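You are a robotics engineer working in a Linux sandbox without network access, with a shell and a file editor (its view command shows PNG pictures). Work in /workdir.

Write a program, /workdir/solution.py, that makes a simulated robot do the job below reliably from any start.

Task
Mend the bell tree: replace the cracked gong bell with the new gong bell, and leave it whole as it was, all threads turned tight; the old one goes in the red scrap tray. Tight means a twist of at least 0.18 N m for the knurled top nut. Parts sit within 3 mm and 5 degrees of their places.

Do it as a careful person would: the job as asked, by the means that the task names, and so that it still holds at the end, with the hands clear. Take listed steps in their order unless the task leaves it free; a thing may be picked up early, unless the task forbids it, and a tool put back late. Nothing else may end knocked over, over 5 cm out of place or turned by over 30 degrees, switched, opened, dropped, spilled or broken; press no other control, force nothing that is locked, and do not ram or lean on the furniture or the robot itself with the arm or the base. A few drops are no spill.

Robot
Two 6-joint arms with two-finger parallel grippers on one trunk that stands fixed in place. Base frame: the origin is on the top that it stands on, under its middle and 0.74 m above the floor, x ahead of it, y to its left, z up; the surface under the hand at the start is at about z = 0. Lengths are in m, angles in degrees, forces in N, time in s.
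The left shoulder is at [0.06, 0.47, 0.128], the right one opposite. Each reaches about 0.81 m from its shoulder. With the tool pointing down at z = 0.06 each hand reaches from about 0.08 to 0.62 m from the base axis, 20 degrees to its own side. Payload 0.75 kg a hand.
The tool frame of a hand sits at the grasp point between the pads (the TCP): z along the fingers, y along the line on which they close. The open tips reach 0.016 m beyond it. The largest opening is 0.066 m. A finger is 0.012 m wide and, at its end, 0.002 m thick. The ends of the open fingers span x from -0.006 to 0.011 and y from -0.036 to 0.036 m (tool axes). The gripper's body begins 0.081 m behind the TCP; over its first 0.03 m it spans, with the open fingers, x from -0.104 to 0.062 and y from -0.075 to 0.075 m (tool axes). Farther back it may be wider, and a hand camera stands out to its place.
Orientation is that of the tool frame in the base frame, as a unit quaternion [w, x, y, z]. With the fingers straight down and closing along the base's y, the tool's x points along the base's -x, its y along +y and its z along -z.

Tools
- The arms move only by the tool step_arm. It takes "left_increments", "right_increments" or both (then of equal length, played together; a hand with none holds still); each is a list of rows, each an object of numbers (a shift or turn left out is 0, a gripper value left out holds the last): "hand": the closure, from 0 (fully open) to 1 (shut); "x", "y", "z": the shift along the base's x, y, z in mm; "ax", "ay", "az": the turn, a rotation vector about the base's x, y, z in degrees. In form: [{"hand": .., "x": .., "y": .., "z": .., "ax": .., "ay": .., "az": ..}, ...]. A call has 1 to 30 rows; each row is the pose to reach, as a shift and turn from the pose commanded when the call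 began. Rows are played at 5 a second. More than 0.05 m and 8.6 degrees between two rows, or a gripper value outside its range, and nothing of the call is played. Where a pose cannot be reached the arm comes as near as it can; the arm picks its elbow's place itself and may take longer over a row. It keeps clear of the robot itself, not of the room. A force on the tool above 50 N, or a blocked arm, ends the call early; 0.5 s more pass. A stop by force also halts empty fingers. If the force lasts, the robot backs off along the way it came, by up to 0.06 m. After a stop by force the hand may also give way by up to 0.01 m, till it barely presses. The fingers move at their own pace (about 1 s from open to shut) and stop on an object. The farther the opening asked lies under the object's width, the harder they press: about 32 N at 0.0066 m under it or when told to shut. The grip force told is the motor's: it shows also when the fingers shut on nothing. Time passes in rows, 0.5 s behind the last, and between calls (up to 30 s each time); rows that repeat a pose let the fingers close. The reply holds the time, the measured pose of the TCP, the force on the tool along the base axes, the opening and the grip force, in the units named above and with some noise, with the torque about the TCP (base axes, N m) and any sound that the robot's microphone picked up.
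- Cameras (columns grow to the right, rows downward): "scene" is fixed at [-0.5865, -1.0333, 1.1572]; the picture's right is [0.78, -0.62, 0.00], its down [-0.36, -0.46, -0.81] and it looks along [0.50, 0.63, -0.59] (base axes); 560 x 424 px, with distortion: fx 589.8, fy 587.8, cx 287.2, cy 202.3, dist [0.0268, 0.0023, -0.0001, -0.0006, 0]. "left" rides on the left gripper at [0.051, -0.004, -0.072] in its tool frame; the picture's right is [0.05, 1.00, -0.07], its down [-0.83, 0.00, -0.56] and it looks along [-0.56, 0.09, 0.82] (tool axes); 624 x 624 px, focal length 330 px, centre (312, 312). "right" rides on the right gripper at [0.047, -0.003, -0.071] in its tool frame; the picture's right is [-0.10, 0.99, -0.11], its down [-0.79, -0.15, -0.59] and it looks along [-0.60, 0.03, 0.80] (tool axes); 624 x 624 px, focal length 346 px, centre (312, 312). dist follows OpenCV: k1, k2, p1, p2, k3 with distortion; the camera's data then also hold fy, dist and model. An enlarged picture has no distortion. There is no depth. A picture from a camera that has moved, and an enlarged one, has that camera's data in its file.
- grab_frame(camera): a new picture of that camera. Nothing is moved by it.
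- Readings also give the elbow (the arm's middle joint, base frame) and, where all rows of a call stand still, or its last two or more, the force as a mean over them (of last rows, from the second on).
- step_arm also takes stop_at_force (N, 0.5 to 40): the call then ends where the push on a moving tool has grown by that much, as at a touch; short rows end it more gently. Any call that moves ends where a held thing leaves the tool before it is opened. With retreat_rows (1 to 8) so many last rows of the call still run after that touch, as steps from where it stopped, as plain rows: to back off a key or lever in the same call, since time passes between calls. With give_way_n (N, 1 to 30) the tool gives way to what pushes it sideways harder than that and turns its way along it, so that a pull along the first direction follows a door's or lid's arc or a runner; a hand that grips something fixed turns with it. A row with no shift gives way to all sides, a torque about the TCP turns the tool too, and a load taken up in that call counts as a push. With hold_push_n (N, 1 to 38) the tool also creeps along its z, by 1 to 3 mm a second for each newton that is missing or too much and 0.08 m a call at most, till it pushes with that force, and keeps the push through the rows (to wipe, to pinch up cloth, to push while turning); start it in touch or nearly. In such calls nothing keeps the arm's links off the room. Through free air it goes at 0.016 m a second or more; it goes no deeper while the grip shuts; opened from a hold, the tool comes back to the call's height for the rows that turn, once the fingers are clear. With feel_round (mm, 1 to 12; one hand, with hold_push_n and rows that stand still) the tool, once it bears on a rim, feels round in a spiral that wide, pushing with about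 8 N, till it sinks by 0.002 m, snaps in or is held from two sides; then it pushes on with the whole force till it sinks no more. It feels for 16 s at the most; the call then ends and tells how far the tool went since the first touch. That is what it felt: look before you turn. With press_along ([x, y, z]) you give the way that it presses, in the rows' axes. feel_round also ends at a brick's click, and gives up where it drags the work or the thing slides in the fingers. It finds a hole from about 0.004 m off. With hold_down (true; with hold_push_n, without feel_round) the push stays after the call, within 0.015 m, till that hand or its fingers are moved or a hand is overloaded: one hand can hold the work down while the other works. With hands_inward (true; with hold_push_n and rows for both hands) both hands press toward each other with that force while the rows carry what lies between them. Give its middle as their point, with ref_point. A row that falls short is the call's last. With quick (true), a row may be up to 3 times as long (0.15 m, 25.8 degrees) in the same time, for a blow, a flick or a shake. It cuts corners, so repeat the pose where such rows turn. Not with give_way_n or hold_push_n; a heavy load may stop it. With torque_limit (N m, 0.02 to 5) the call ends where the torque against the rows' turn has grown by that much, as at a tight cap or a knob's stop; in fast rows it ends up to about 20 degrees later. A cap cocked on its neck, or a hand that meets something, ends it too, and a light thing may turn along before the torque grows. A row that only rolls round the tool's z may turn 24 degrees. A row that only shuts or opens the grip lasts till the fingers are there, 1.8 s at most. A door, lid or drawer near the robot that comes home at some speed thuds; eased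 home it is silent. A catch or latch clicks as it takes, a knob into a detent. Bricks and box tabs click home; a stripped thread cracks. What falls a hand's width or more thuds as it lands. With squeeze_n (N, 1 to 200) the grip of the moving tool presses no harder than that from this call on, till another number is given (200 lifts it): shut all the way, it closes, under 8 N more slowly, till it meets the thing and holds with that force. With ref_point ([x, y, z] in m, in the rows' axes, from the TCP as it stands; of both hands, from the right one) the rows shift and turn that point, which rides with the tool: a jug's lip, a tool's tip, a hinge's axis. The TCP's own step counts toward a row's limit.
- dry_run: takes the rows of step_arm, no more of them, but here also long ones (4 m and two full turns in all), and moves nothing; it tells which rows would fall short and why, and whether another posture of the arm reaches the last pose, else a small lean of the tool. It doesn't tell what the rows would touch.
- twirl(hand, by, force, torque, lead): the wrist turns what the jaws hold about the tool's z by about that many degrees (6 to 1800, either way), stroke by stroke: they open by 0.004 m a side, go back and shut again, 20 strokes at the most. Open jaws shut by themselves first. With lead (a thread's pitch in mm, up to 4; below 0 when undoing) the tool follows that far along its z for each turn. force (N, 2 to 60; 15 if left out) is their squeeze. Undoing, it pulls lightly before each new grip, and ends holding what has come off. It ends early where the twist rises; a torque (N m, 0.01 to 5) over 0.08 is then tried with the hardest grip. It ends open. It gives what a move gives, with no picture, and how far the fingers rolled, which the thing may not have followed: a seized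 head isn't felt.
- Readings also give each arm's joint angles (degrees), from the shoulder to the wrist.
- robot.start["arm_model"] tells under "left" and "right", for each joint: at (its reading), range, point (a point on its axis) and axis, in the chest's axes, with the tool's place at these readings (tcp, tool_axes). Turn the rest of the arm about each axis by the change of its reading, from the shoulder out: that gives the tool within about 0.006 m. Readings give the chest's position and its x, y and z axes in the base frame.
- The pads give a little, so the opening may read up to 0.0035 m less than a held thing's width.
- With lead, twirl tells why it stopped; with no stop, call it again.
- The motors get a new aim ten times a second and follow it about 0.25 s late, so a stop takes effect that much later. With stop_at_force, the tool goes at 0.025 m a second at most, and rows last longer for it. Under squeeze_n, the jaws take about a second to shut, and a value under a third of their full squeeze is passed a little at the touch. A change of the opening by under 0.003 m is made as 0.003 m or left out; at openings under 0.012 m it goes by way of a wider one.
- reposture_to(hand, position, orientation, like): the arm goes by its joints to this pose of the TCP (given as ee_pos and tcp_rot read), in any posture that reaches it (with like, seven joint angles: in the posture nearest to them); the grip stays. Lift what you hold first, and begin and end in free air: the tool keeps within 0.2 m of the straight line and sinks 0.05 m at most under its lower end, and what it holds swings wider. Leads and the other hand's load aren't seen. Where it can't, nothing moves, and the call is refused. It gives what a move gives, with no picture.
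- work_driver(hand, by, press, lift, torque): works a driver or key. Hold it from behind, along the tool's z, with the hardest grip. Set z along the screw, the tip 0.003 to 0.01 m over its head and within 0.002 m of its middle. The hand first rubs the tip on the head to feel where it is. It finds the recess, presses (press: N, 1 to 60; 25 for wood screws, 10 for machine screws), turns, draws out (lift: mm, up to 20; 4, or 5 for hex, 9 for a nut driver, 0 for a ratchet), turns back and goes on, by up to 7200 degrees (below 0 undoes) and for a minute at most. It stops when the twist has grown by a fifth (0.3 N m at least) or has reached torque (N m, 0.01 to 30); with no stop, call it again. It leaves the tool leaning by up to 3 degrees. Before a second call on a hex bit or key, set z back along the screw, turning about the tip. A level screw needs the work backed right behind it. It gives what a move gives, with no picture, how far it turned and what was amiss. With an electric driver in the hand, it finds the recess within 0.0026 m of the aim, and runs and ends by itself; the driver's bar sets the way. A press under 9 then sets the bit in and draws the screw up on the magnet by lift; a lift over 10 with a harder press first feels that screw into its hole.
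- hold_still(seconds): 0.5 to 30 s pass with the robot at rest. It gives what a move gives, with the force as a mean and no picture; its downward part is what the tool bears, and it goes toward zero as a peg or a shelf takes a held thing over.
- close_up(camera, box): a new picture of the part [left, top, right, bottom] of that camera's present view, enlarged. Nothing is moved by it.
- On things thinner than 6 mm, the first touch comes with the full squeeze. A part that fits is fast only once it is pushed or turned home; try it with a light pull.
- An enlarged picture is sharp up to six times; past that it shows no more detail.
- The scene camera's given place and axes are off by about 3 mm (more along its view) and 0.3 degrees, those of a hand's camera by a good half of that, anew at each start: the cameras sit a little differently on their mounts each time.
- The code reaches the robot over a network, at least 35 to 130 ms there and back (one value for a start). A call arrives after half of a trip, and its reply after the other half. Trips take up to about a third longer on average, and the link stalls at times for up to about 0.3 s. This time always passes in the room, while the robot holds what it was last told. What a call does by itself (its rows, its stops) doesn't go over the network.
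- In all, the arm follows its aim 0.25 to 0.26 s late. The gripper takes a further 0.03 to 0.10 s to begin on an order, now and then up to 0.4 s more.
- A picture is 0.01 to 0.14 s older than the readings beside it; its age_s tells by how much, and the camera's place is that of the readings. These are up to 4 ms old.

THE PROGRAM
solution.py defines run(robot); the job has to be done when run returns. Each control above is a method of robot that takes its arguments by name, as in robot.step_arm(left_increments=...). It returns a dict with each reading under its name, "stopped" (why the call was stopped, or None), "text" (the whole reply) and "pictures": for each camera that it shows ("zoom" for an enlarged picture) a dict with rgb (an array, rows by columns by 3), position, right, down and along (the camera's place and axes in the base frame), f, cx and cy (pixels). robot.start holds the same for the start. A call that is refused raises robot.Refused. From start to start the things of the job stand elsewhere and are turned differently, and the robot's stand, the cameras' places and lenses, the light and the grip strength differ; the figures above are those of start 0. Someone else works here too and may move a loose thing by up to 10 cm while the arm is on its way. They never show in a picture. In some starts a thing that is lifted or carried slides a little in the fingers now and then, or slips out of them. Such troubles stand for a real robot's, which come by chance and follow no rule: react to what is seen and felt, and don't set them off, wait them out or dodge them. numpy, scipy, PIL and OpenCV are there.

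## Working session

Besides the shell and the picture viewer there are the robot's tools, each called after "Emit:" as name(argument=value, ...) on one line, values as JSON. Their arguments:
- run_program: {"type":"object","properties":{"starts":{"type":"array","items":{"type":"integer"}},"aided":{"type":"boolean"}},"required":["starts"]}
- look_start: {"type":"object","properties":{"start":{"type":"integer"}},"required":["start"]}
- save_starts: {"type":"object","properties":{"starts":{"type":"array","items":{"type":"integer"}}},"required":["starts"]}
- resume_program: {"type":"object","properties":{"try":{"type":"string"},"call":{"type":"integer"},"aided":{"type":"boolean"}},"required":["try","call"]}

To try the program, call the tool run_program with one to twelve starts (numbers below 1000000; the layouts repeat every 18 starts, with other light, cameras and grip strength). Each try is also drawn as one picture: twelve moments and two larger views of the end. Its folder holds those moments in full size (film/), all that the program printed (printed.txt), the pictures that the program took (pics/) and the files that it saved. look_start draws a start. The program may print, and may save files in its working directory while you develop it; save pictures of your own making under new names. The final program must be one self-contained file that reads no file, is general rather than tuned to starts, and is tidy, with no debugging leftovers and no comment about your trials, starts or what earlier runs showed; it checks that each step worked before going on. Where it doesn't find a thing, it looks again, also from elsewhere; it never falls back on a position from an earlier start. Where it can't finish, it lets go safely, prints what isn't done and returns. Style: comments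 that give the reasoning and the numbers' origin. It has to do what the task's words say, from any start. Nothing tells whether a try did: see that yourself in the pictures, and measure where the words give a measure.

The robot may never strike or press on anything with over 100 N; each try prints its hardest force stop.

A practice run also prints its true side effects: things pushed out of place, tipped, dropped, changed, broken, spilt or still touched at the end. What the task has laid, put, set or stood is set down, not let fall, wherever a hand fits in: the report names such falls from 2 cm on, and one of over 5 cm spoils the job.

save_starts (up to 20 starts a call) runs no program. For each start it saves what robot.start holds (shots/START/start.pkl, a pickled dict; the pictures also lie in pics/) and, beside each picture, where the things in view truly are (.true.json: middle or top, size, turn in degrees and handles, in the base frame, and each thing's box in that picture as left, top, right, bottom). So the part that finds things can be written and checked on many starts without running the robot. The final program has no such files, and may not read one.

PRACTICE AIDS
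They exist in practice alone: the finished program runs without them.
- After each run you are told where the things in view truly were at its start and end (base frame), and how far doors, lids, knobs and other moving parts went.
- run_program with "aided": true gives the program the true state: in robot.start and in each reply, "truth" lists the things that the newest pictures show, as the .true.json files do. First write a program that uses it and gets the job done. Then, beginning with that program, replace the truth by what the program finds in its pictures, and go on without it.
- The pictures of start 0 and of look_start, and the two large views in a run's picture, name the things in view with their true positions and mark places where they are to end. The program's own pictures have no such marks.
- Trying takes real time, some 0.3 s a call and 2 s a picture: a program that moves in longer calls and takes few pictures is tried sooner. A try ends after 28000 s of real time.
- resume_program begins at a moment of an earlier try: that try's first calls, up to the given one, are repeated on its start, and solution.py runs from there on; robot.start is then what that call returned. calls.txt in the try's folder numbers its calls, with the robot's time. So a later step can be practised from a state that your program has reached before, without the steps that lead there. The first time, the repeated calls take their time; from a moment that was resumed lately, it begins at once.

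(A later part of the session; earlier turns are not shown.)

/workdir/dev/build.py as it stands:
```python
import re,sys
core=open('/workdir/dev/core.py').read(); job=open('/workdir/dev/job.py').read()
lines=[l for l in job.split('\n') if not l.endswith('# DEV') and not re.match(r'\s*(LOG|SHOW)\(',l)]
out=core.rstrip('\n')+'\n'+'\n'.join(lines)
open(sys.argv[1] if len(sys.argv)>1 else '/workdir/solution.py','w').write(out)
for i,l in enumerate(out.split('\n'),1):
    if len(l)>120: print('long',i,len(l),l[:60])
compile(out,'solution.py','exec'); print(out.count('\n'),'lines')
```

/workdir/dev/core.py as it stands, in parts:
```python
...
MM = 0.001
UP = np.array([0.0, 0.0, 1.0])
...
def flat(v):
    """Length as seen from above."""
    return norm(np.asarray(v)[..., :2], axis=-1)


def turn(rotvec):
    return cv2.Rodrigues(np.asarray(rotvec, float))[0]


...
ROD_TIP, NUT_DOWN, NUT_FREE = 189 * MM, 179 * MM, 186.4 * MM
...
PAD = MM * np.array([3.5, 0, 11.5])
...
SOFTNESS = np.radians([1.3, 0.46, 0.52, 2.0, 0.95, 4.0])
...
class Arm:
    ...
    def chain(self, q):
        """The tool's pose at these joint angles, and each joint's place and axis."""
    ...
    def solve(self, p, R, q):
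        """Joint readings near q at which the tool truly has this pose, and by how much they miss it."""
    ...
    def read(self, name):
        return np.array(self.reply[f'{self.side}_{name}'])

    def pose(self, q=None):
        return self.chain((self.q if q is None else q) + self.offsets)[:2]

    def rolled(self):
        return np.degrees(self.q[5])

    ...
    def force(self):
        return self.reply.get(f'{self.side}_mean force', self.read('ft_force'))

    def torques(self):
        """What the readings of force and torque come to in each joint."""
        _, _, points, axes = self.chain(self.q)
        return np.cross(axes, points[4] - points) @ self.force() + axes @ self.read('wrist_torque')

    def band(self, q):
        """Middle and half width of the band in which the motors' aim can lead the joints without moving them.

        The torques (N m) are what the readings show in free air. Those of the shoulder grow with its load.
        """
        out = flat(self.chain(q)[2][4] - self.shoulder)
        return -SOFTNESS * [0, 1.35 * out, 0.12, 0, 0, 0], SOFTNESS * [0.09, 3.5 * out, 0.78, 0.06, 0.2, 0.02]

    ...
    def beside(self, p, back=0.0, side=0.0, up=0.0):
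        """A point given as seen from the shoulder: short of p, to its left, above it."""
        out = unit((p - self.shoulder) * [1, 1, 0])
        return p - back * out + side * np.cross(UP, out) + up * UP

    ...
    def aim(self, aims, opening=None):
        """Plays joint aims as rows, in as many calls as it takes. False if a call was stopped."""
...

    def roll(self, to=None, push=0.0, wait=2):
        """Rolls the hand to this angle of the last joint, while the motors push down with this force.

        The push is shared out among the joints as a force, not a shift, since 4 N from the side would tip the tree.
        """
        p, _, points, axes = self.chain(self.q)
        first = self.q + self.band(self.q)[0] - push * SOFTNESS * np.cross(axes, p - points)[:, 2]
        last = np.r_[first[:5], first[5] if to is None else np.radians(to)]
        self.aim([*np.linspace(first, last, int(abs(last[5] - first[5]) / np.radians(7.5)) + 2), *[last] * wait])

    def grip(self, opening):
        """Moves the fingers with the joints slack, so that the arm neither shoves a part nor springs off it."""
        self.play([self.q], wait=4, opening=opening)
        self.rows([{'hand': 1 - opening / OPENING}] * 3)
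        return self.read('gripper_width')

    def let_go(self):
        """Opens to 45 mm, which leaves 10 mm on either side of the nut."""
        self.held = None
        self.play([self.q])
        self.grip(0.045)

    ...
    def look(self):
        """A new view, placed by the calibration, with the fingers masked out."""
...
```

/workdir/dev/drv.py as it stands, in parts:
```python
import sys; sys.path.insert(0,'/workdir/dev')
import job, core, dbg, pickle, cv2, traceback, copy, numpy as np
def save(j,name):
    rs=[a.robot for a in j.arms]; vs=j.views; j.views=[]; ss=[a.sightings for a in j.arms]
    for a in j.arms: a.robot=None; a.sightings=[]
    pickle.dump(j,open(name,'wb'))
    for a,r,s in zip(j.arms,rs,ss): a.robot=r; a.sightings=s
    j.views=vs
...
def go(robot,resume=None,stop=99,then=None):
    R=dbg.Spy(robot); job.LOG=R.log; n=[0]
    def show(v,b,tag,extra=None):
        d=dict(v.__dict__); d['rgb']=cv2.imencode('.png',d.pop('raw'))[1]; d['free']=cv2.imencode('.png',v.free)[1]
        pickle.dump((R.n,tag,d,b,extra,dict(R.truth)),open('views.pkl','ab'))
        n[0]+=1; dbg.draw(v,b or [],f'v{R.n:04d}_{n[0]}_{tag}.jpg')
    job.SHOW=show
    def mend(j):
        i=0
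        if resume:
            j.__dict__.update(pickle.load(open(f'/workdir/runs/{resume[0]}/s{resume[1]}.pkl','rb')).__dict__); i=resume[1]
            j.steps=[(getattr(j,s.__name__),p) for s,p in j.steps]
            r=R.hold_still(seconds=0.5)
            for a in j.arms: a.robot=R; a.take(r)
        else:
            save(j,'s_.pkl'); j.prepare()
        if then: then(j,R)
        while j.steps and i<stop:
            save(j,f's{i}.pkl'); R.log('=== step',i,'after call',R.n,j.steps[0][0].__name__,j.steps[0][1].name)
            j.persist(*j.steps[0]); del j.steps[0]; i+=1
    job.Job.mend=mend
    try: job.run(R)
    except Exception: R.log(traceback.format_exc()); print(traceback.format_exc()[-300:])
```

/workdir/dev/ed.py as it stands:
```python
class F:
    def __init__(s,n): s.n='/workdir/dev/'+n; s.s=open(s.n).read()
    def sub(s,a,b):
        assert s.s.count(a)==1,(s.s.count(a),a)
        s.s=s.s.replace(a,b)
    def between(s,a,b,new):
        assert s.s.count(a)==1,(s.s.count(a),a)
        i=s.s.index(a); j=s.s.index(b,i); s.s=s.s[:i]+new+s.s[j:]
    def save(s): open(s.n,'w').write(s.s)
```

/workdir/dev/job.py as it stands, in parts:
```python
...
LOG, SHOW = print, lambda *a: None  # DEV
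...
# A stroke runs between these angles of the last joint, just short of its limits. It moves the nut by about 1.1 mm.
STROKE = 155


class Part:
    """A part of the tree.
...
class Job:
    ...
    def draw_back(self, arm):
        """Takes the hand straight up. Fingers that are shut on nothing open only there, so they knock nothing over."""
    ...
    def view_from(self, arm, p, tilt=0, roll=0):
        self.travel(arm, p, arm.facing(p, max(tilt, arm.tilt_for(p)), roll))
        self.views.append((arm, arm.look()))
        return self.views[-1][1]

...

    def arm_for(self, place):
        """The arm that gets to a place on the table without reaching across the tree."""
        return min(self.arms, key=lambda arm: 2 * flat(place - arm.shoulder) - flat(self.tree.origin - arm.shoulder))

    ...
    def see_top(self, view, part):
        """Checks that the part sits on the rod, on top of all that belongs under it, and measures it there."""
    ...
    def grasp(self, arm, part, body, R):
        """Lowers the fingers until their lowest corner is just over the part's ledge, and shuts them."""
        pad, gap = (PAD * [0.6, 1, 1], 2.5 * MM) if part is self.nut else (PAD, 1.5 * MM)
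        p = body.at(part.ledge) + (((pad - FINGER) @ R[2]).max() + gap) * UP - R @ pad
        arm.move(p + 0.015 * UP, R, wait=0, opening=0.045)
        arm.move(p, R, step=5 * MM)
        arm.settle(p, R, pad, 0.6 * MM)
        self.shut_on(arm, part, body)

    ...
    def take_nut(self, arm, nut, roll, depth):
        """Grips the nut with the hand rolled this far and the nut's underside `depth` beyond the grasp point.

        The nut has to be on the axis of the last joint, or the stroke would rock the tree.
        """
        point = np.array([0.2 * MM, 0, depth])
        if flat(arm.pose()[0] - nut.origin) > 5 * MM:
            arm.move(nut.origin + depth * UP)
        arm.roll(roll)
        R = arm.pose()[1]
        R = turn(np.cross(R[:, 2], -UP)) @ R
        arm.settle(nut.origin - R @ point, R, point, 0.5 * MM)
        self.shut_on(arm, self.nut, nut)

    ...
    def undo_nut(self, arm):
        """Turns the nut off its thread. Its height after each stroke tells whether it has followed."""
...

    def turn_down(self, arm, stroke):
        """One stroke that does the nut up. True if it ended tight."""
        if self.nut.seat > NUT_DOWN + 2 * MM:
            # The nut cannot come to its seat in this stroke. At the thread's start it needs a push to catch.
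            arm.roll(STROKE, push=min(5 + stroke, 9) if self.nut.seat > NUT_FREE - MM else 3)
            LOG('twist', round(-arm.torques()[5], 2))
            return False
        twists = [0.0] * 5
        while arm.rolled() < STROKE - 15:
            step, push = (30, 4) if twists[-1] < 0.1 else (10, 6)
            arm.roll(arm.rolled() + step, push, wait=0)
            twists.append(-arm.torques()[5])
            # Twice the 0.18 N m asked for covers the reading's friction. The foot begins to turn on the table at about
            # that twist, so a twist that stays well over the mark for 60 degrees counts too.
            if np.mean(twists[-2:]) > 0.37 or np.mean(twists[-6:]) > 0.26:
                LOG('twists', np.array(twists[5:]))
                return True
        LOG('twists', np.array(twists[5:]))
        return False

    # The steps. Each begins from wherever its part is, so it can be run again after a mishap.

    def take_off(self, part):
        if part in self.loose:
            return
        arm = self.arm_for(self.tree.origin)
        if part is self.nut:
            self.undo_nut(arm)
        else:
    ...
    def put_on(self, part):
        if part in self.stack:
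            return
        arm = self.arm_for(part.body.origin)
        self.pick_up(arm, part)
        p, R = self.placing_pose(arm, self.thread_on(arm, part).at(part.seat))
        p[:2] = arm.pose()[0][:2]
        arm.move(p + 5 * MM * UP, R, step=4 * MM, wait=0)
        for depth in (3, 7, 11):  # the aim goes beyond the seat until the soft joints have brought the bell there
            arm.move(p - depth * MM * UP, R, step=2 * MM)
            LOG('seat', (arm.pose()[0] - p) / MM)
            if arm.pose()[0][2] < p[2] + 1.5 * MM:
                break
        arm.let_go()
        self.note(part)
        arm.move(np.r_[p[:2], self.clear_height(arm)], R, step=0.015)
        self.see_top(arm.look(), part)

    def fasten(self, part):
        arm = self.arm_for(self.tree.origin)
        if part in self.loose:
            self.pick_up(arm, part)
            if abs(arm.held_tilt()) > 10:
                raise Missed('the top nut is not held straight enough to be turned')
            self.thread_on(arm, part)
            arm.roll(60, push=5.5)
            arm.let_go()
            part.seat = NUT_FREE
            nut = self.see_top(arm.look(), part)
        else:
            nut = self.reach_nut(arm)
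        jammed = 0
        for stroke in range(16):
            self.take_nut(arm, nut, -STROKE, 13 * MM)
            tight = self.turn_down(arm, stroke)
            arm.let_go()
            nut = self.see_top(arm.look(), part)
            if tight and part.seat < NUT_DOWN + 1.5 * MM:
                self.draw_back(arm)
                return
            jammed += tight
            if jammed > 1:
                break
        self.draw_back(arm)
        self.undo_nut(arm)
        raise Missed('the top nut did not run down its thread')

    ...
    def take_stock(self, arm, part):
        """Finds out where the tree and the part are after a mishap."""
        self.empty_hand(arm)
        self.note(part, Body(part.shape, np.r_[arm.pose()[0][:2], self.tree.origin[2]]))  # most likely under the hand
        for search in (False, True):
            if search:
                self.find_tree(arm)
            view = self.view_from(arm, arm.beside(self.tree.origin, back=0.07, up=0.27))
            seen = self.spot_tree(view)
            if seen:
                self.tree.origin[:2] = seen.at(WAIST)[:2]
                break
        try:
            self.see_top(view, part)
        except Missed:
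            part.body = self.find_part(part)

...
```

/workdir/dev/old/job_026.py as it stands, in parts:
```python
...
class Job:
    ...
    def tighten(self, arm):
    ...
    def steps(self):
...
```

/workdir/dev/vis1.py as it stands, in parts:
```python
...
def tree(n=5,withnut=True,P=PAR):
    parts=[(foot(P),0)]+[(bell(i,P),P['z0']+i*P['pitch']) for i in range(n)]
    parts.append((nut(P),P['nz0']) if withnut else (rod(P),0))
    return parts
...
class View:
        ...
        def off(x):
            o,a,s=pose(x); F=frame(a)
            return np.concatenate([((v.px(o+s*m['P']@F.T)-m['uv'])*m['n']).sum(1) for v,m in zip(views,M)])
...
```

```bash
cd /workdir; python3 - <<'EOF'
import sys; sys.path.insert(0,'/workdir/dev')
from ed import F
f=F('core.py')
f.between('''    def roll(self, to=None''','''    def grip(self''','''    def roll(self, to=None, push=0.0, wait=2):
        """Rolls the hand about what it holds, to this angle of the last joint, and pushes down with this force.

        4 N from the side would tip the tree. So the push is shared out among the joints as a force, not a shift,
        and the held part is kept in its place by the base and the wrist, which have the least friction.
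        """
        p, R, points, axes = self.chain(self.q + self.offsets)
        point = self.held.origin if self.held else np.zeros(3)
        levers = np.cross(axes, p + R @ point - points)
        first = self.q + self.band(self.q)[0] - push * SOFTNESS * levers[:, 2]
        by = 0 if to is None else np.radians(to) - self.q[5]
        aims = []
        for angle in np.linspace(0, by, int(abs(by) / np.radians(7.5)) + 2):
            base, wrist = np.linalg.solve(levers[[0, 4], :2].T, R[:2] @ (point - turn(UP * angle) @ point))
            aims.append(first + [base, 0, 0, 0, wrist, angle])
        self.aim(aims + aims[-1:] * wait)

''')
f.save()
f=F('job.py')
f.between('''        """Grips the nut with the hand rolled''','''        if flat(arm.pose()[0] - nut.origin) > 5''','''        """Grips the nut with the hand rolled this far and the nut's underside `depth` beyond the grasp point.

        It is taken in the middle of the pads' width, since a twist would roll it out over their edge.
        """
        point = np.r_[NUT_PAD[:2], depth]
''')
f.sub("(PAD * [0.6, 1, 1], 2.5 * MM)","(NUT_PAD, 2.5 * MM)")
f.sub('''STROKE = 155
''','''STROKE = 155
# The nut is held deeper than a hub, where the pads are wider and their middle is nearer the tool's axis.
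NUT_PAD = PAD - [MM, 0, 0]
''')
f.between('''    def turn_down(self''','''    # The steps.''','''    def tighten(self, arm, twists):
        """A stroke in steps, with the twist of each added to `twists`. True as soon as they show the nut tight."""
        width = arm.read('gripper_width')
        # Fingers that close further are slipping off the nut and have to take it anew.
        while arm.rolled() < STROKE - 15 and arm.read('gripper_width') > width - 1.6 * MM:
            step, push = (30, 4) if max(twists[-2:]) < 0.1 else (10, 6)
            arm.roll(arm.rolled() + step, push, wait=0)
            twists.append(-arm.torques()[5])
            # A reading has 0.02 N m of friction and 0.04 N m of noise in it, so about twice the 0.18 N m asked for
            # leaves no doubt. Where the foot or the pads slip before that, more readings make up for the lesser margin.
            highest = sorted(twists)
            if np.mean(highest[-2:]) > 0.35 or np.mean(highest[-6:]) > 0.29:
                LOG('twists', np.array(twists[6:]))
                return True
        LOG('twists', np.array(twists[6:]))
        return False

''')
f.between('''        jammed = 0
''','''        self.draw_back(arm)
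        self.undo_nut(arm)''','''        twists, jams = [0.0] * 6, 0
        for stroke in range(16):
            self.take_nut(arm, nut, -STROKE, 13 * MM)
            tight = False
            if part.seat > NUT_DOWN + 2 * MM:
                # The nut cannot come to its seat in this stroke. At the thread's start it needs a push to catch.
                arm.roll(STROKE, push=min(5 + stroke, 9) if part.seat > NUT_FREE - MM else 3)
            else:
                tight = self.tighten(arm, twists)
            arm.let_go()
            nut = self.see_top(arm.look(), part)
            if tight:
                if part.seat < NUT_DOWN + 1.5 * MM:
                    self.draw_back(arm)
                    return
                # Tight short of its seat: if that happens again, the nut is cocked and has to come off.
                twists, jams = [0.0] * 6, jams + 1
                if jams == 2:
                    break
''')
f.sub('''        self.see_top(arm.look(), part)

    def fasten''','''        self.see_top(self.view_of_tree(arm), part)

    def fasten''')
f.sub("view = self.view_from(arm, arm.beside(self.tree.origin, back=0.07, up=0.27))","view = self.view_of_tree(arm)")
f.sub('''    def arm_for(self, place):''','''    def view_of_tree(self, arm):
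        """A picture from far enough aside to tell heights on the tree."""
        return self.view_from(arm, arm.beside(self.tree.origin, back=0.11, up=0.25), 5)

    def arm_for(self, place):''')
f.save()
EOF
grep -h '=== step' runs/027_start36/log.txt runs/027_start33/log.txt | grep -E 'step (0|7)'; cat > solution.py <<'EOF'
import sys; sys.path.insert(0,'/workdir/dev')
import drv
def run(robot): drv.go(robot,resume=('027_start36',7))
EOF
head -3 runs/027_start36/calls.txt
```

```text
=== step 0 after call 51 take_off top nut
=== step 7 after call 339 fasten top nut
=== step 0 after call 51 take_off top nut
=== step 7 after call 337 fasten top nut
1 3.4 s step_arm
2 5.2 s step_arm
3 8.6 s step_arm
```

Emit:
resume_program(try="027_start36", call=339, aided=true)

```text
start 36: the program ran to its end; ended at 686 s after 0 calls; force stops 0; side effects: none; picture: runs/028_start36/film.png
truly, at the start (base frame, m): bell tree foot middle [0.26, -0.071, 0.094], turned -91.0 degrees; largest gong bell middle [0.26, -0.071, 0.054], turned -91.0 degrees; large gong bell middle [0.26, -0.071, 0.081], turned -91.0 degrees; new gong bell middle [0.273, -0.287, 0.023], turned -91.0 degrees; small gong bell middle [0.26, -0.071, 0.134], turned -91.0 degrees; smallest gong bell middle [0.26, -0.071, 0.161], turned -91.0 degrees; knurled top nut middle [0.26, -0.071, 0.197], turned -91.0 degrees; cracked gong bell middle [0.26, -0.071, 0.107], turned -91.0 degrees; red scrap tray top [0.247, 0.12, 0.006], turned -108.0 degrees; spares tray middle [0.239, -0.302, 0.008], turned -98.0 degrees; leaflet middle [0.581, -0.012, 0.132], turned -94.0 degrees
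truly, at the end (base frame, m): bell tree foot middle [0.257, -0.072, 0.094], turned -87.0 degrees; largest gong bell middle [0.257, -0.072, 0.054], turned -87.0 degrees; large gong bell middle [0.257, -0.072, 0.081], turned -87.0 degrees; new gong bell middle [0.257, -0.073, 0.107], turned -72.0 degrees; small gong bell middle [0.257, -0.073, 0.134], turned -82.0 degrees; smallest gong bell middle [0.257, -0.073, 0.161], turned -83.0 degrees; cracked gong bell middle [0.248, 0.126, 0.023], turned -79.0 degrees; red scrap tray top [0.247, 0.12, 0.006], turned -108.0 degrees; red scrap tray middle [0.247, 0.12, 0.008], turned -108.0 degrees; spares tray middle [0.239, -0.302, 0.008], turned -98.0 degrees; leaflet middle [0.581, -0.012, 0.132], turned -94.0 degrees
dir/dev/job.py", line 48, in __init__
    self.arms = [Arm(robot, side) for side in ('left', 'right')]
                 ~~~^^^^^^^^^^^^^
  File "/workdir/dev/core.py", line 425, in __init__
    view = View(robot.start['pictures'][side])
                ~~~~~~~~~~~~~~~~~~~~~~~^^^^^^
KeyError: 'left'
```

```bash
cd /workdir; python3 - <<'EOF'
import sys; sys.path.insert(0,'/workdir/dev')
from ed import F
f=F('drv.py')
f.sub("    job.Job.mend=mend\n","    job.Job.mend=mend\n    if resume: job.Job.__init__=lambda s,r: None\n")
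f.save()
EOF
```

```text
(no output)
```

Emit:
resume_program(try="027_start36", call=339, aided=true)

```text
start 36: the program ran to its end; ended at 1026 s after 166 calls; force stops 0; side effects: none; picture: runs/029_start36/film.png
truly, at the start (base frame, m): bell tree foot middle [0.26, -0.071, 0.094], turned -91.0 degrees; largest gong bell middle [0.26, -0.071, 0.054], turned -91.0 degrees; large gong bell middle [0.26, -0.071, 0.081], turned -91.0 degrees; new gong bell middle [0.273, -0.287, 0.023], turned -91.0 degrees; small gong bell middle [0.26, -0.071, 0.134], turned -91.0 degrees; smallest gong bell middle [0.26, -0.071, 0.161], turned -91.0 degrees; knurled top nut middle [0.26, -0.071, 0.197], turned -91.0 degrees; cracked gong bell middle [0.26, -0.071, 0.107], turned -91.0 degrees; red scrap tray top [0.247, 0.12, 0.006], turned -108.0 degrees; spares tray middle [0.239, -0.302, 0.008], turned -98.0 degrees; leaflet middle [0.581, -0.012, 0.132], turned -94.0 degrees
truly, at the end (base frame, m): bell tree foot middle [0.256, -0.073, 0.094], turned -87.0 degrees; largest gong bell middle [0.256, -0.074, 0.054], turned -88.0 degrees; large gong bell middle [0.256, -0.073, 0.081], turned -88.0 degrees; new gong bell middle [0.256, -0.073, 0.107], turned -73.0 degrees; small gong bell middle [0.256, -0.073, 0.134], turned -83.0 degrees; smallest gong bell middle [0.257, -0.073, 0.161], turned -83.0 degrees; knurled top nut middle [0.256, -0.073, 0.196], turned -94.0 degrees; cracked gong bell middle [0.248, 0.126, 0.023], turned -79.0 degrees; red scrap tray top [0.247, 0.12, 0.006], turned -108.0 degrees; spares tray middle [0.239, -0.302, 0.008], turned -98.0 degrees; yellow t-shirt middle [0.41, -0.626, 0.036], its own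 corners (two of the hem, then the upper outer ends) [[0.413, -0.547, 0.005], [0.415, -0.62, 0.005], [0.308, -0.667, 0.005], [0.492, -0.578, 0.005]], the middle of its top edge [0.38, -0.708, 0.009], 21% lying open; clothes basket middle [0.401, -0.623, 0.042], turned 175.0 degrees; red scrap tray middle [0.247, 0.12, 0.008], turned -108.0 degrees
The new bell is on the tree, the top nut is tight and the cracked bell lies in the red tray.
```

```bash
cd /workdir; python3 dev/p7.py '029_*' | cut -c1-250; grep -A4 '^width top nut' runs/029_start36/log.txt | sed 's/  */ /g' | cut -c1-150 | grep -v '^--' | grep -v 'w 4[45]' | head -60; grep '^top' runs/029_start36/log.txt | cut -c1-80; cat dev/p5.py
```

```text
## 029_start36
   (-7, -87) -66:0.10/-0.4/0.0 -57:0.12/-0.4/0.3 -47:0.16/-0.4/0.7 -38:0.22/-0.4/1.0 -29:0.29/-0.4/1.2 -20:0.43/-0.4/1.5 -20:0.31/-0.4/1.4
width top nut 23.2 25.000268810132226
#13 step_ r (7, [-0.4, 1.2, 42.8, -0.2, 0.2]) t 707.0 p [ 2.7 -271.8 56. ] F [-0.49, 0.1, -5.12] T [0.22, 0.03, 0.02] w 23.2 30.9 r 0.6 
held 0.8 [ 0.18 -0.27 -0.25] [ 0.06 0.1 -0. ] [ 3.46 -0.27 20.04]
#15 step_ r (13, [44.3, 58.0, 178.2, -0.2, -0.2]) t 710.4 p [ 45.1 -211.7 234.5] F [0.1, -4.6, -3.6] T [-0.21, 0.08, -0.02] w 23.2 30.8 r -4.5 
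#16 step_ r (12, [129.9, 168.7, -14.2, 0.8, 0.2]) t 713.4 p [174.8 -38.9 217.1] F [1.21, 4.42, 1.73] T [-0.17, 0.0, 0.01] w 23.2 31.2 r 1.0 
width top nut 23.2 25.000268810132226
#41 step_ r (23, [1.8, 2.8, -8.5, 2.3, 5.4]) t 767.5 p [257.2 -70.2 192.9] F [4.3, 6.3, 10.4] T [-0.29, -0.01, 0.02] w 23.2 30.7 r 6.9 
#42 step_ r (22, [-1.3, -4.3, -0.1, 0.9, 3.5]) t 772.5 p [255.9 -74.2 192.2] F [-2.11, -3.34, 0.14] T [0.19, -0.07, 0.04] w 22.8 31.4 r 155.1 
#43 step_ r (3, [-1.1, 1.1, 6.8, 1.0, -0.5]) t 773.7 p [255.9 -74.2 192.2] F [1.71, 2.81, 1.09] T [0.04, 0.0, 0.05] w 22.8 31.4 r 155.2 
width top nut 23.900000000000002 25.000268810132226
#57 step_ r (23, [2.0, 1.5, -15.0, 0.9, 2.2]) t 802.9 p [257.1 -69.9 194. ] F [-0.6, -3.9, 8.1] T [0.13, -0.13, 0.03] w 23.9 30.9 r 7.0 
#58 step_ r (22, [-1.3, -4.6, 0.0, -0.6, -0.7]) t 807.9 p [256.2 -73.9 192.8] F [0.94, 1.99, 13.69] T [-0.02, -0.02, 0.04] w 23.9 31.0 r 154.6 
#59 step_ r (3, [0.6, 2.1, 16.1, 2.1, -1.1]) t 809.0 p [256.1 -73.8 192.9] F [1.07, 1.72, 0.83] T [-0.06, -0.03, 0.01] w 23.9 31.3 r 154.6 
width top nut 23.2 25.000268810132226
#68 step_ r (23, [3.3, 2.3, -8.0, 3.0, 4.0]) t 832.4 p [256.9 -70.3 192.5] F [1.7, 3.7, 11.3] T [-0.28, 0.02, 0.04] w 23.2 30.8 r 7.0 
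#69 step_ r (22, [-1.1, -3.6, -0.1, 1.8, 2.3]) t 837.3 p [256.1 -73.7 191.7] F [-0.18, -0.6, 4.2] T [0.2, -0.01, -0.01] w 23.2 30.4 r 154.8 
#70 step_ r (3, [0.8, 1.4, 9.8, 1.5, -0.6]) t 838.5 p [256.1 -73.7 191.8] F [0.15, 0.75, -2.31] T [-0.24, -0.15, 0.02] w 23.2 31.3 r 154.7 
width top nut 23.900000000000002 25.000268810132226
#82 step_ r (23, [4.0, 2.5, -4.1, 3.5, 2.8]) t 864.9 p [257.1 -69.6 191.1] F [-2.1, -5.8, 0.7] T [0.11, -0.25, 0.02] w 23.9 31.4 r 7.4 
#83 step_ r (22, [-1.4, -4.9, -0.1, 2.2, 2.1]) t 869.9 p [256.3 -74.1 190.4] F [1.39, 1.46, 6.36] T [0.0, 0.09, 0.05] w 23.9 31.1 r 154.1 
#84 step_ r (3, [1.3, 0.7, 10.3, 1.4, -0.5]) t 871.0 p [256.2 -74.1 190.5] F [-0.1, -1.2, -5.81] T [0.18, 0.1, 0.01] w 23.9 30.7 r 154.4 
width top nut 23.599999999999998 25.000268810132226
#95 step_ r (23, [3.3, 3.3, -4.4, 2.7, 3.6]) t 896.4 p [257. -70. 190.3] F [-1.8, -3.7, 0.2] T [0.17, -0.17, -0.03] w 23.2 30.8 r 7.5 
#96 step_ r (22, [-1.6, -5.4, -0.1, 1.5, 2.8]) t 901.4 p [256. -73.5 189.6] F [3.47, 6.63, 4.28] T [-0.18, 0.29, 0.03] w 23.2 31.4 r 154.7 
#97 step_ r (3, [0.2, 0.9, 3.4, 0.4, 0.0]) t 902.5 p [256. -73.5 189.6] F [1.21, 2.33, 0.75] T [0.16, -0.16, -0.03] w 23.2 30.8 r 154.7 
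width top nut 23.599999999999998 25.000268810132226
#110 step_ r (6, [-0.2, -0.8, -6.8, -0.5, 0.5]) t 927.0 p [253.6 -72. 188.1] F [3.0, 6.8, 7.9] T [-0.18, 0.16, 0.01] w 23.6 31.4 r -124.1 
#111 step_ r (6, [-1.5, 1.7, -0.1, 0.6, 0.2]) t 928.8 p [253.5 -71.4 188.3] F [2.0, 3.1, 0.9] T [-0.24, 0.23, 0.05] w 23.6 30.9 r -94.5 
#112 step_ r (5, [0.5, -0.8, -10.3, -0.5, 1.3]) t 930.4 p [254.4 -70.1 188. ] F [2.9, 6.2, 13.3] T [-0.23, 0.06, 0.03] w 23.6 31.2 r -64.8 
#113 step_ r (6, [1.0, 1.0, 4.4, 0.8, -0.1]) t 932.2 p [255.5 -69.6 187.6] F [2.0, 4.2, 5.2] T [-0.1, -0.01, 0.06] w 23.6 30.3 r -35.2 
width top nut 23.2 25.000268810132226
#130 step_ r (5, [-2.2, -0.1, -11.8, -1.2, 1.0]) t 964.0 p [253.1 -72.6 189.2] F [1.1, 3.2, 9.3] T [-0.19, 0.05, 0.02] w 23.2 31.1 r -124.8 
#131 step_ r (5, [-1.0, 1.6, 2.3, 0.6, -0.2]) t 965.5 p [253.1 -70.9 188.9] F [1.7, 2.3, 3.9] T [-0.15, 0.18, 0.04] w 23.2 30.8 r -95.3 
#132 step_ r (6, [1.0, -0.1, -2.3, 0.3, 0.6]) t 967.3 p [254. -69.9 188.7] F [5.4, 7.4, 11.5] T [-0.2, -0.13, 0.05] w 23.2 31.0 r -65.4 
#133 step_ r (6, [4.8, -0.6, 2.5, 0.5, 0.1]) t 969.1 p [255.6 -69.6 188.7] F [1.1, 4.6, 3.1] T [-0.14, -0.19, 0.04] w 23.2 31.4 r -35.7 
width top nut 23.599999999999998 25.000268810132226
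#150 step_ r (5, [0.8, -0.4, -8.0, -0.7, 0.7]) t 1000.8 p [254.3 -72.4 188.2] F [0.2, 2.0, 2.4] T [-0.22, 0.07, 0.04] w 23.6 30.9 r -125.3 
#151 step_ r (6, [-2.0, 0.2, -4.5, -0.3, 0.5]) t 1002.5 p [254.4 -71.8 187.9] F [2.2, 3.7, 7.6] T [-0.18, 0.12, 0.04] w 23.6 30.9 r -95.6 
#152 step_ r (5, [0.9, -0.2, 0.7, 0.4, 0.0]) t 1004.1 p [254.7 -70.8 187.1] F [4.1, 6.5, 9.8] T [-0.14, 0.02, 0.1] w 23.2 30.5 r -66.1 
#153 step_ r (3, [1.5, -1.3, -3.2, -0.5, 0.2]) t 1005.3 p [255. -70.7 187. ] F [4.3, 6.4, 7.9] T [-0.14, -0.02, 0.12] w 23.2 31.2 r -56.7 
top top nut 0.3 0.73 height 184.69 186.4 [ 0.23  0.28 -0.  ] [-0.07  0.02]
top top nut 0.32 0.57 height 185.87 184.69 [-0.37  0.91 -0.  ] [-0.11  0.08]
top top nut 0.32 0.59 height 184.79 185.87 [-0.4   0.84 -0.  ] [-0.14  0.1 ]
top top nut 0.32 0.58 height 183.0 184.79 [-0.36  1.09 -0.  ] [-0.05  0.05]
top top nut 0.32 0.59 height 182.46 183.0 [-0.38  0.95 -0.  ] [-0.1   0.06]
top top nut 0.32 0.56 height 180.93 182.46 [-0.45  1.27  0.  ] [-0.04  0.09]
top top nut 0.32 0.57 height 180.21 180.93 [-0.56  1.01 -0.  ] [-0.06  0.1 ]
top top nut 0.32 0.57 height 179.44 180.21 [-0.53  0.79 -0.  ] [-0.01  0.08]
top top nut 0.34 0.63 height 178.07 179.44 [-0.07 -0.21  0.  ] [ 0.06 -0.02]
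import re,sys,glob,numpy as np,os
np.set_printoptions(precision=1,suppress=True,linewidth=220)
for d in sorted(glob.glob('/workdir/runs/'+sys.argv[1])):
    L=[]
    for l in open(d+'/log.txt'):
        m=re.match(r'#(\d+) step_ (\w) \((\d+), (\[.*?\])\).* p \[(.*?)\] F (\[.*?\]) T (\[.*?\]) w (\S+) (\S+) r (\S+)',l)
        if m: L.append((int(m[1]),m[2],int(m[3]),eval(m[4]),np.array(m[5].split(),float),np.array(eval(m[6])),np.array(eval(m[7])),float(m[8]),float(m[10])))
    out=[]
    for a,b,c in zip(L,L[1:],L[2:]):
        if b[2]>20 and c[2]>20 and 20<b[7]<28:
            o=(a[4]-[60,470*(1 if a[1]=='l' else -1),0])*[1,1,0]; o/=np.linalg.norm(o); M=np.array([o,np.cross([0,0,1],o),[0,0,1]])
            out.append(np.r_[c[0],M@(b[4]-a[4]),M@(c[4]-a[4]),(M@a[5])[[0,2]],(M@b[5])[[0,2]],(M@c[5])[[0,2]],(M@c[6])[:2],(M@b[3][:3])[[0,2]],(M@np.r_[b[3][3:],0])[1]])
    if out:
        print(os.path.basename(d)[4:],np.mean(out,0)[1:])
        if len(sys.argv)>2: print(np.array(out))
```

```bash
cd /workdir; python3 dev/build.py
```

```text
1392 lines
```

Emit:
run_program(starts=[100,101,102,103,104,105])

```text
start 100: the program ran to its end; ended at 952 s after 432 calls; force stops 0; side effects: none; picture: runs/030_start100/film.png
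truly, at the start (base frame, m): bell tree foot middle [0.236, -0.08, 0.094], turned -100.0 degrees; largest gong bell middle [0.236, -0.08, 0.052], turned -100.0 degrees; large gong bell middle [0.236, -0.08, 0.08], turned -100.0 degrees; new gong bell middle [0.215, -0.295, 0.02], turned -100.0 degrees; small gong bell middle [0.236, -0.08, 0.136], turned -100.0 degrees; smallest gong bell middle [0.236, -0.08, 0.163], turned -100.0 degrees; knurled top nut middle [0.236, -0.08, 0.201], turned -100.0 degrees; cracked gong bell middle [0.236, -0.08, 0.108], turned -100.0 degrees; red scrap tray top [0.304, 0.206, 0.002], turned -138.0 degrees; spares tray middle [0.182, -0.264, 0.004], turned -113.0 degrees; leaflet middle [0.573, 0.0, 0.129], turned -108.0 degrees; red scrap tray middle [0.304, 0.206, 0.004], turned -138.0 degrees
truly, at the end (base frame, m): bell tree foot middle [0.235, -0.081, 0.094], turned -99.0 degrees; largest gong bell middle [0.235, -0.081, 0.052], turned -100.0 degrees; large gong bell middle [0.235, -0.081, 0.08], turned -100.0 degrees; new gong bell middle [0.235, -0.081, 0.108], turned -83.0 degrees; small gong bell middle [0.235, -0.082, 0.135], turned -101.0 degrees; smallest gong bell middle [0.235, -0.081, 0.163], turned -102.0 degrees; knurled top nut middle [0.235, -0.081, 0.2], turned 34.0 degrees; cracked gong bell middle [0.307, 0.211, 0.02], turned -74.0 degrees; red scrap tray top [0.304, 0.206, 0.002], turned -138.0 degrees; yellow t-shirt middle [0.376, -0.564, 0.032], its own corners (two of the hem, then the upper outer ends) [[0.386, -0.485, 0.001], [0.381, -0.558, 0.001], [0.27, -0.595, 0.001], [0.461, -0.524, 0.001]], the middle of its top edge [0.338, -0.642, 0.005], 21% lying open; clothes basket middle [0.367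, -0.559, 0.034], turned 170.0 degrees; spares tray middle [0.182, -0.264, 0.004], turned -113.0 degrees; red scrap tray middle [0.304, 0.206, 0.004], turned -138.0 degrees
The new bell is on the tree, the top nut is tight and the cracked bell lies in the red tray.

start 101: the program ran to its end; ended at 1210 s after 592 calls; force stops 0; side effects: none; picture: runs/030_start101/film.png
truly, at the start (base frame, m): bell tree foot middle [0.289, -0.009, 0.09], turned -99.0 degrees; largest gong bell middle [0.289, -0.009, 0.051], turned -99.0 degrees; large gong bell middle [0.289, -0.009, 0.077], turned -99.0 degrees; new gong bell middle [0.271, -0.223, 0.02], turned -99.0 degrees; small gong bell middle [0.289, -0.009, 0.13], turned -99.0 degrees; smallest gong bell middle [0.289, -0.009, 0.157], turned -99.0 degrees; knurled top nut middle [0.289, -0.009, 0.192], turned -99.0 degrees; cracked gong bell middle [0.289, -0.009, 0.104], turned -99.0 degrees; red scrap tray top [0.226, 0.178, 0.004], turned -87.0 degrees; red scrap tray middle [0.226, 0.178, 0.006], turned -87.0 degrees; leaflet middle [0.542, -0.067, 0.13], turned -73.0 degrees; spares tray middle [0.307, -0.238, 0.006], turned -87.0 degrees
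truly, at the end (base frame, m): bell tree foot middle [0.288, -0.012, 0.09], turned -98.0 degrees; largest gong bell middle [0.288, -0.012, 0.051], turned -99.0 degrees; large gong bell middle [0.288, -0.011, 0.077], turned -100.0 degrees; new gong bell middle [0.288, -0.012, 0.104], turned -82.0 degrees; small gong bell middle [0.288, -0.012, 0.13], turned -99.0 degrees; smallest gong bell middle [0.288, -0.012, 0.156], turned -100.0 degrees; knurled top nut middle [0.288, -0.012, 0.192], turned -118.0 degrees; cracked gong bell middle [0.229, 0.184, 0.02], turned -98.0 degrees; red scrap tray top [0.226, 0.178, 0.004], turned -87.0 degrees; spares tray middle [0.307, -0.238, 0.006], turned -87.0 degrees; yellow t-shirt middle [0.53, -0.538, 0.033], its own corners (two of the hem, then the upper outer ends) [[0.514, -0.461, 0.003], [0.532, -0.531, 0.003], [0.439, -0.601, 0.002], [0.598, -0.473, 0.002]], the middle of its top edge [0.519, -0.625, 0.006], 21% lying open; red scrap tray middle [0.226, 0.178, 0.006], turned -87.0 degrees; clothes basket middle [0.52, -0.537, 0.036], turned -172.0 degrees
The new bell is on the tree, the top nut is tight and the cracked bell lies in the red tray.

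start 102: the program ran to its end; ended at 886 s after 424 calls; force stops 0; side effects: none; picture: runs/030_start102/film.png
truly, at the start (base frame, m): bell tree foot middle [0.295, -0.047, 0.085], turned -108.0 degrees; largest gong bell middle [0.295, -0.047, 0.045], turned -108.0 degrees; large gong bell middle [0.295, -0.047, 0.072], turned -108.0 degrees; new gong bell middle [0.243, -0.256, 0.014], turned -108.0 degrees; small gong bell middle [0.295, -0.047, 0.125], turned -108.0 degrees; smallest gong bell middle [0.295, -0.047, 0.151], turned -108.0 degrees; knurled top nut middle [0.295, -0.047, 0.186], turned -108.0 degrees; cracked gong bell middle [0.295, -0.047, 0.098], turned -108.0 degrees; red scrap tray top [0.321, 0.195, -0.002], turned -108.0 degrees; red scrap tray middle [0.321, 0.195, 0.0], turned -108.0 degrees; spares tray middle [0.212, -0.274, 0.0], turned -90.0 degrees; leaflet middle [0.578, 0.102, 0.125], turned -93.0 degrees
truly, at the end (base frame, m): bell tree foot middle [0.295, -0.051, 0.085], turned -107.0 degrees; largest gong bell middle [0.295, -0.051, 0.045], turned -107.0 degrees; large gong bell middle [0.295, -0.051, 0.072], turned -107.0 degrees; new gong bell middle [0.294, -0.051, 0.098], turned -97.0 degrees; small gong bell middle [0.294, -0.051, 0.125], turned -107.0 degrees; smallest gong bell middle [0.295, -0.051, 0.151], turned -117.0 degrees; cracked gong bell middle [0.325, 0.198, 0.014], turned -86.0 degrees; red scrap tray top [0.322, 0.195, -0.002], turned -108.0 degrees; yellow t-shirt middle [0.432, -0.538, 0.028], its own corners (two of the hem, then the upper outer ends) [[0.436, -0.458, -0.003], [0.437, -0.531, -0.003], [0.33, -0.577, -0.003], [0.514, -0.491, -0.003]], the middle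 of its top edge [0.401, -0.619, 0.001], 21% lying open; clothes basket middle [0.423, -0.534, 0.032], turned 174.0 degrees; spares tray middle [0.212, -0.273, 0.0], turned -90.0 degrees; red scrap tray middle [0.322, 0.195, 0.0], turned -108.0 degrees
Looking again: the top nut does not stand where it was set down.
Looking again: a part left the fingers.
Looking again: the top nut is not where it was.
Looking again: the top nut is not where it was.
Looking again: the top nut is not where it was.
Looking again: the top nut is not where it was.
Looking again: the top nut is not where it was.
Looking again: the top nut is not where it was.
Stopped: the top nut could not be brought to its place. Not done: fasten the top nut.

start 103: the program ran to its end; ended at 1002 s after 482 calls; force stops 0; side effects: none; picture: runs/030_start103/film.png
truly, at the start (base frame, m): bell tree foot middle [0.272, -0.091, 0.096], turned -91.0 degrees; largest gong bell middle [0.272, -0.091, 0.055], turned -91.0 degrees; large gong bell middle [0.272, -0.091, 0.083], turned -91.0 degrees; new gong bell middle [0.283, -0.307, 0.023], turned -91.0 degrees; small gong bell middle [0.272, -0.091, 0.138], turned -91.0 degrees; smallest gong bell middle [0.272, -0.091, 0.166], turned -91.0 degrees; knurled top nut middle [0.272, -0.091, 0.203], turned -91.0 degrees; cracked gong bell middle [0.272, -0.091, 0.11], turned -91.0 degrees; red scrap tray top [0.261, 0.167, 0.005], turned -96.0 degrees; leaflet middle [0.539, -0.129, 0.132], turned -87.0 degrees; spares tray middle [0.271, -0.306, 0.007], turned -91.0 degrees; red scrap tray middle [0.261, 0.167, 0.007], turned -96.0 degrees
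truly, at the end (base frame, m): bell tree foot middle [0.271, -0.093, 0.096], turned -91.0 degrees; largest gong bell middle [0.27, -0.093, 0.055], turned -92.0 degrees; large gong bell middle [0.27, -0.093, 0.083], turned -92.0 degrees; new gong bell middle [0.271, -0.093, 0.11], turned -72.0 degrees; small gong bell middle [0.27, -0.092, 0.138], turned -86.0 degrees; smallest gong bell middle [0.27, -0.092, 0.166], turned -87.0 degrees; knurled top nut middle [0.271, -0.093, 0.203], turned -104.0 degrees; cracked gong bell middle [0.264, 0.175, 0.023], turned -78.0 degrees; red scrap tray top [0.261, 0.167, 0.005], turned -96.0 degrees; spares tray middle [0.271, -0.306, 0.007], turned -91.0 degrees; yellow t-shirt middle [0.462, -0.604, 0.036], its own corners (two of the hem, then the upper outer ends) [[0.458, -0.525, 0.005], [0.466, -0.598, 0.005], [0.363, -0.653, 0.005], [0.54, -0.551, 0.005]], the middle of its top edge [0.438, -0.688, 0.009], 20% lying open; clothes basket middle [0.453, -0.601, 0.042], turned 179.0 degrees; red scrap tray middle [0.261, 0.167, 0.007], turned -96.0 degrees
The new bell is on the tree, the top nut is tight and the cracked bell lies in the red tray.

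start 104: the program ran to its end; ended at 972 s after 485 calls; force stops 0; side effects: none; picture: runs/030_start104/film.png
truly, at the start (base frame, m): bell tree foot middle [0.249, -0.046, 0.092], turned -115.0 degrees; largest gong bell middle [0.249, -0.046, 0.053], turned -115.0 degrees; large gong bell middle [0.249, -0.046, 0.079], turned -115.0 degrees; new gong bell middle [0.17, -0.247, 0.022], turned -115.0 degrees; small gong bell middle [0.249, -0.046, 0.132], turned -115.0 degrees; smallest gong bell middle [0.249, -0.046, 0.159], turned -115.0 degrees; knurled top nut middle [0.249, -0.046, 0.194], turned -115.0 degrees; cracked gong bell middle [0.249, -0.046, 0.106], turned -115.0 degrees; red scrap tray top [0.226, 0.178, 0.005], turned -102.0 degrees; red scrap tray middle [0.226, 0.178, 0.007], turned -102.0 degrees; leaflet middle [0.504, -0.008, 0.132], turned -91.0 degrees; spares tray middle [0.179, -0.296, 0.007], turned -109.0 degrees
truly, at the end (base frame, m): bell tree foot middle [0.248, -0.047, 0.092], turned -115.0 degrees; largest gong bell middle [0.248, -0.048, 0.053], turned -116.0 degrees; large gong bell middle [0.248, -0.048, 0.079], turned -116.0 degrees; new gong bell middle [0.248, -0.047, 0.106], turned -115.0 degrees; small gong bell middle [0.249, -0.047, 0.132], turned -132.0 degrees; smallest gong bell middle [0.249, -0.048, 0.159], turned -116.0 degrees; knurled top nut middle [0.248, -0.047, 0.194], turned -35.0 degrees; cracked gong bell middle [0.23, 0.183, 0.022], turned -103.0 degrees; red scrap tray top [0.226, 0.178, 0.005], turned -102.0 degrees; yellow t-shirt middle [0.369, -0.586, 0.035], its own corners (two of the hem, then the upper outer ends) [[0.372, -0.506, 0.005], [0.374,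 -0.579, 0.005], [0.267, -0.626, 0.004], [0.451, -0.538, 0.004]], the middle of its top edge [0.339, -0.667, 0.008], 21% lying open; clothes basket middle [0.36, -0.582, 0.037], turned 175.0 degrees; spares tray middle [0.179, -0.296, 0.007], turned -109.0 degrees; red scrap tray middle [0.226, 0.178, 0.007], turned -102.0 degrees
Looking again: a part left the fingers.
Looking again: a part left the fingers.
The new bell is on the tree, the top nut is tight and the cracked bell lies in the red tray.

start 105: the program ran to its end; ended at 934 s after 424 calls; force stops 0; side effects: none; picture: runs/030_start105/film.png
truly, at the start (base frame, m): bell tree foot middle [0.253, -0.103, 0.086], turned -130.0 degrees; largest gong bell middle [0.253, -0.103, 0.047], turned -130.0 degrees; large gong bell middle [0.253, -0.103, 0.073], turned -130.0 degrees; new gong bell middle [0.289, -0.297, 0.017], turned -95.0 degrees; small gong bell middle [0.253, -0.103, 0.125], turned -130.0 degrees; smallest gong bell middle [0.253, -0.103, 0.151], turned -130.0 degrees; knurled top nut middle [0.253, -0.103, 0.186], turned -130.0 degrees; cracked gong bell middle [0.253, -0.103, 0.099], turned -130.0 degrees; red scrap tray top [0.272, 0.143, 0.0], turned -87.0 degrees; spares tray middle [0.273, -0.328, 0.002], turned -101.0 degrees; leaflet middle [0.602, -0.169, 0.127], turned -93.0 degrees
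truly, at the end (base frame, m): bell tree foot middle [0.253, -0.104, 0.086], turned -131.0 degrees; largest gong bell middle [0.253, -0.105, 0.047], turned -132.0 degrees; large gong bell middle [0.253, -0.105, 0.073], turned -132.0 degrees; new gong bell middle [0.254, -0.105, 0.099], turned -73.0 degrees; small gong bell middle [0.253, -0.105, 0.125], turned -132.0 degrees; smallest gong bell middle [0.253, -0.105, 0.151], turned -132.0 degrees; knurled top nut middle [0.253, -0.104, 0.186], turned -136.0 degrees; cracked gong bell middle [0.279, 0.151, 0.017], turned -114.0 degrees; red scrap tray top [0.272, 0.143, 0.0], turned -87.0 degrees; spares tray middle [0.273, -0.328, 0.002], turned -101.0 degrees; yellow t-shirt middle [0.476, -0.608, 0.03], its own corners (two of the hem, then the upper outer ends) [[0.475, -0.529, 0.0], [0.48, -0.602, -0.001], [0.376, -0.653, -0.001], [0.556, -0.557, -0.001]], the middle of its top edge [0.45, -0.691, 0.003], 21% lying open; clothes basket middle [0.467, -0.605, 0.032], turned 178.0 degrees; red scrap tray middle [0.272, 0.143, 0.002], turned -87.0 degrees
The new bell is on the tree, the top nut is tight and the cracked bell lies in the red tray.
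```

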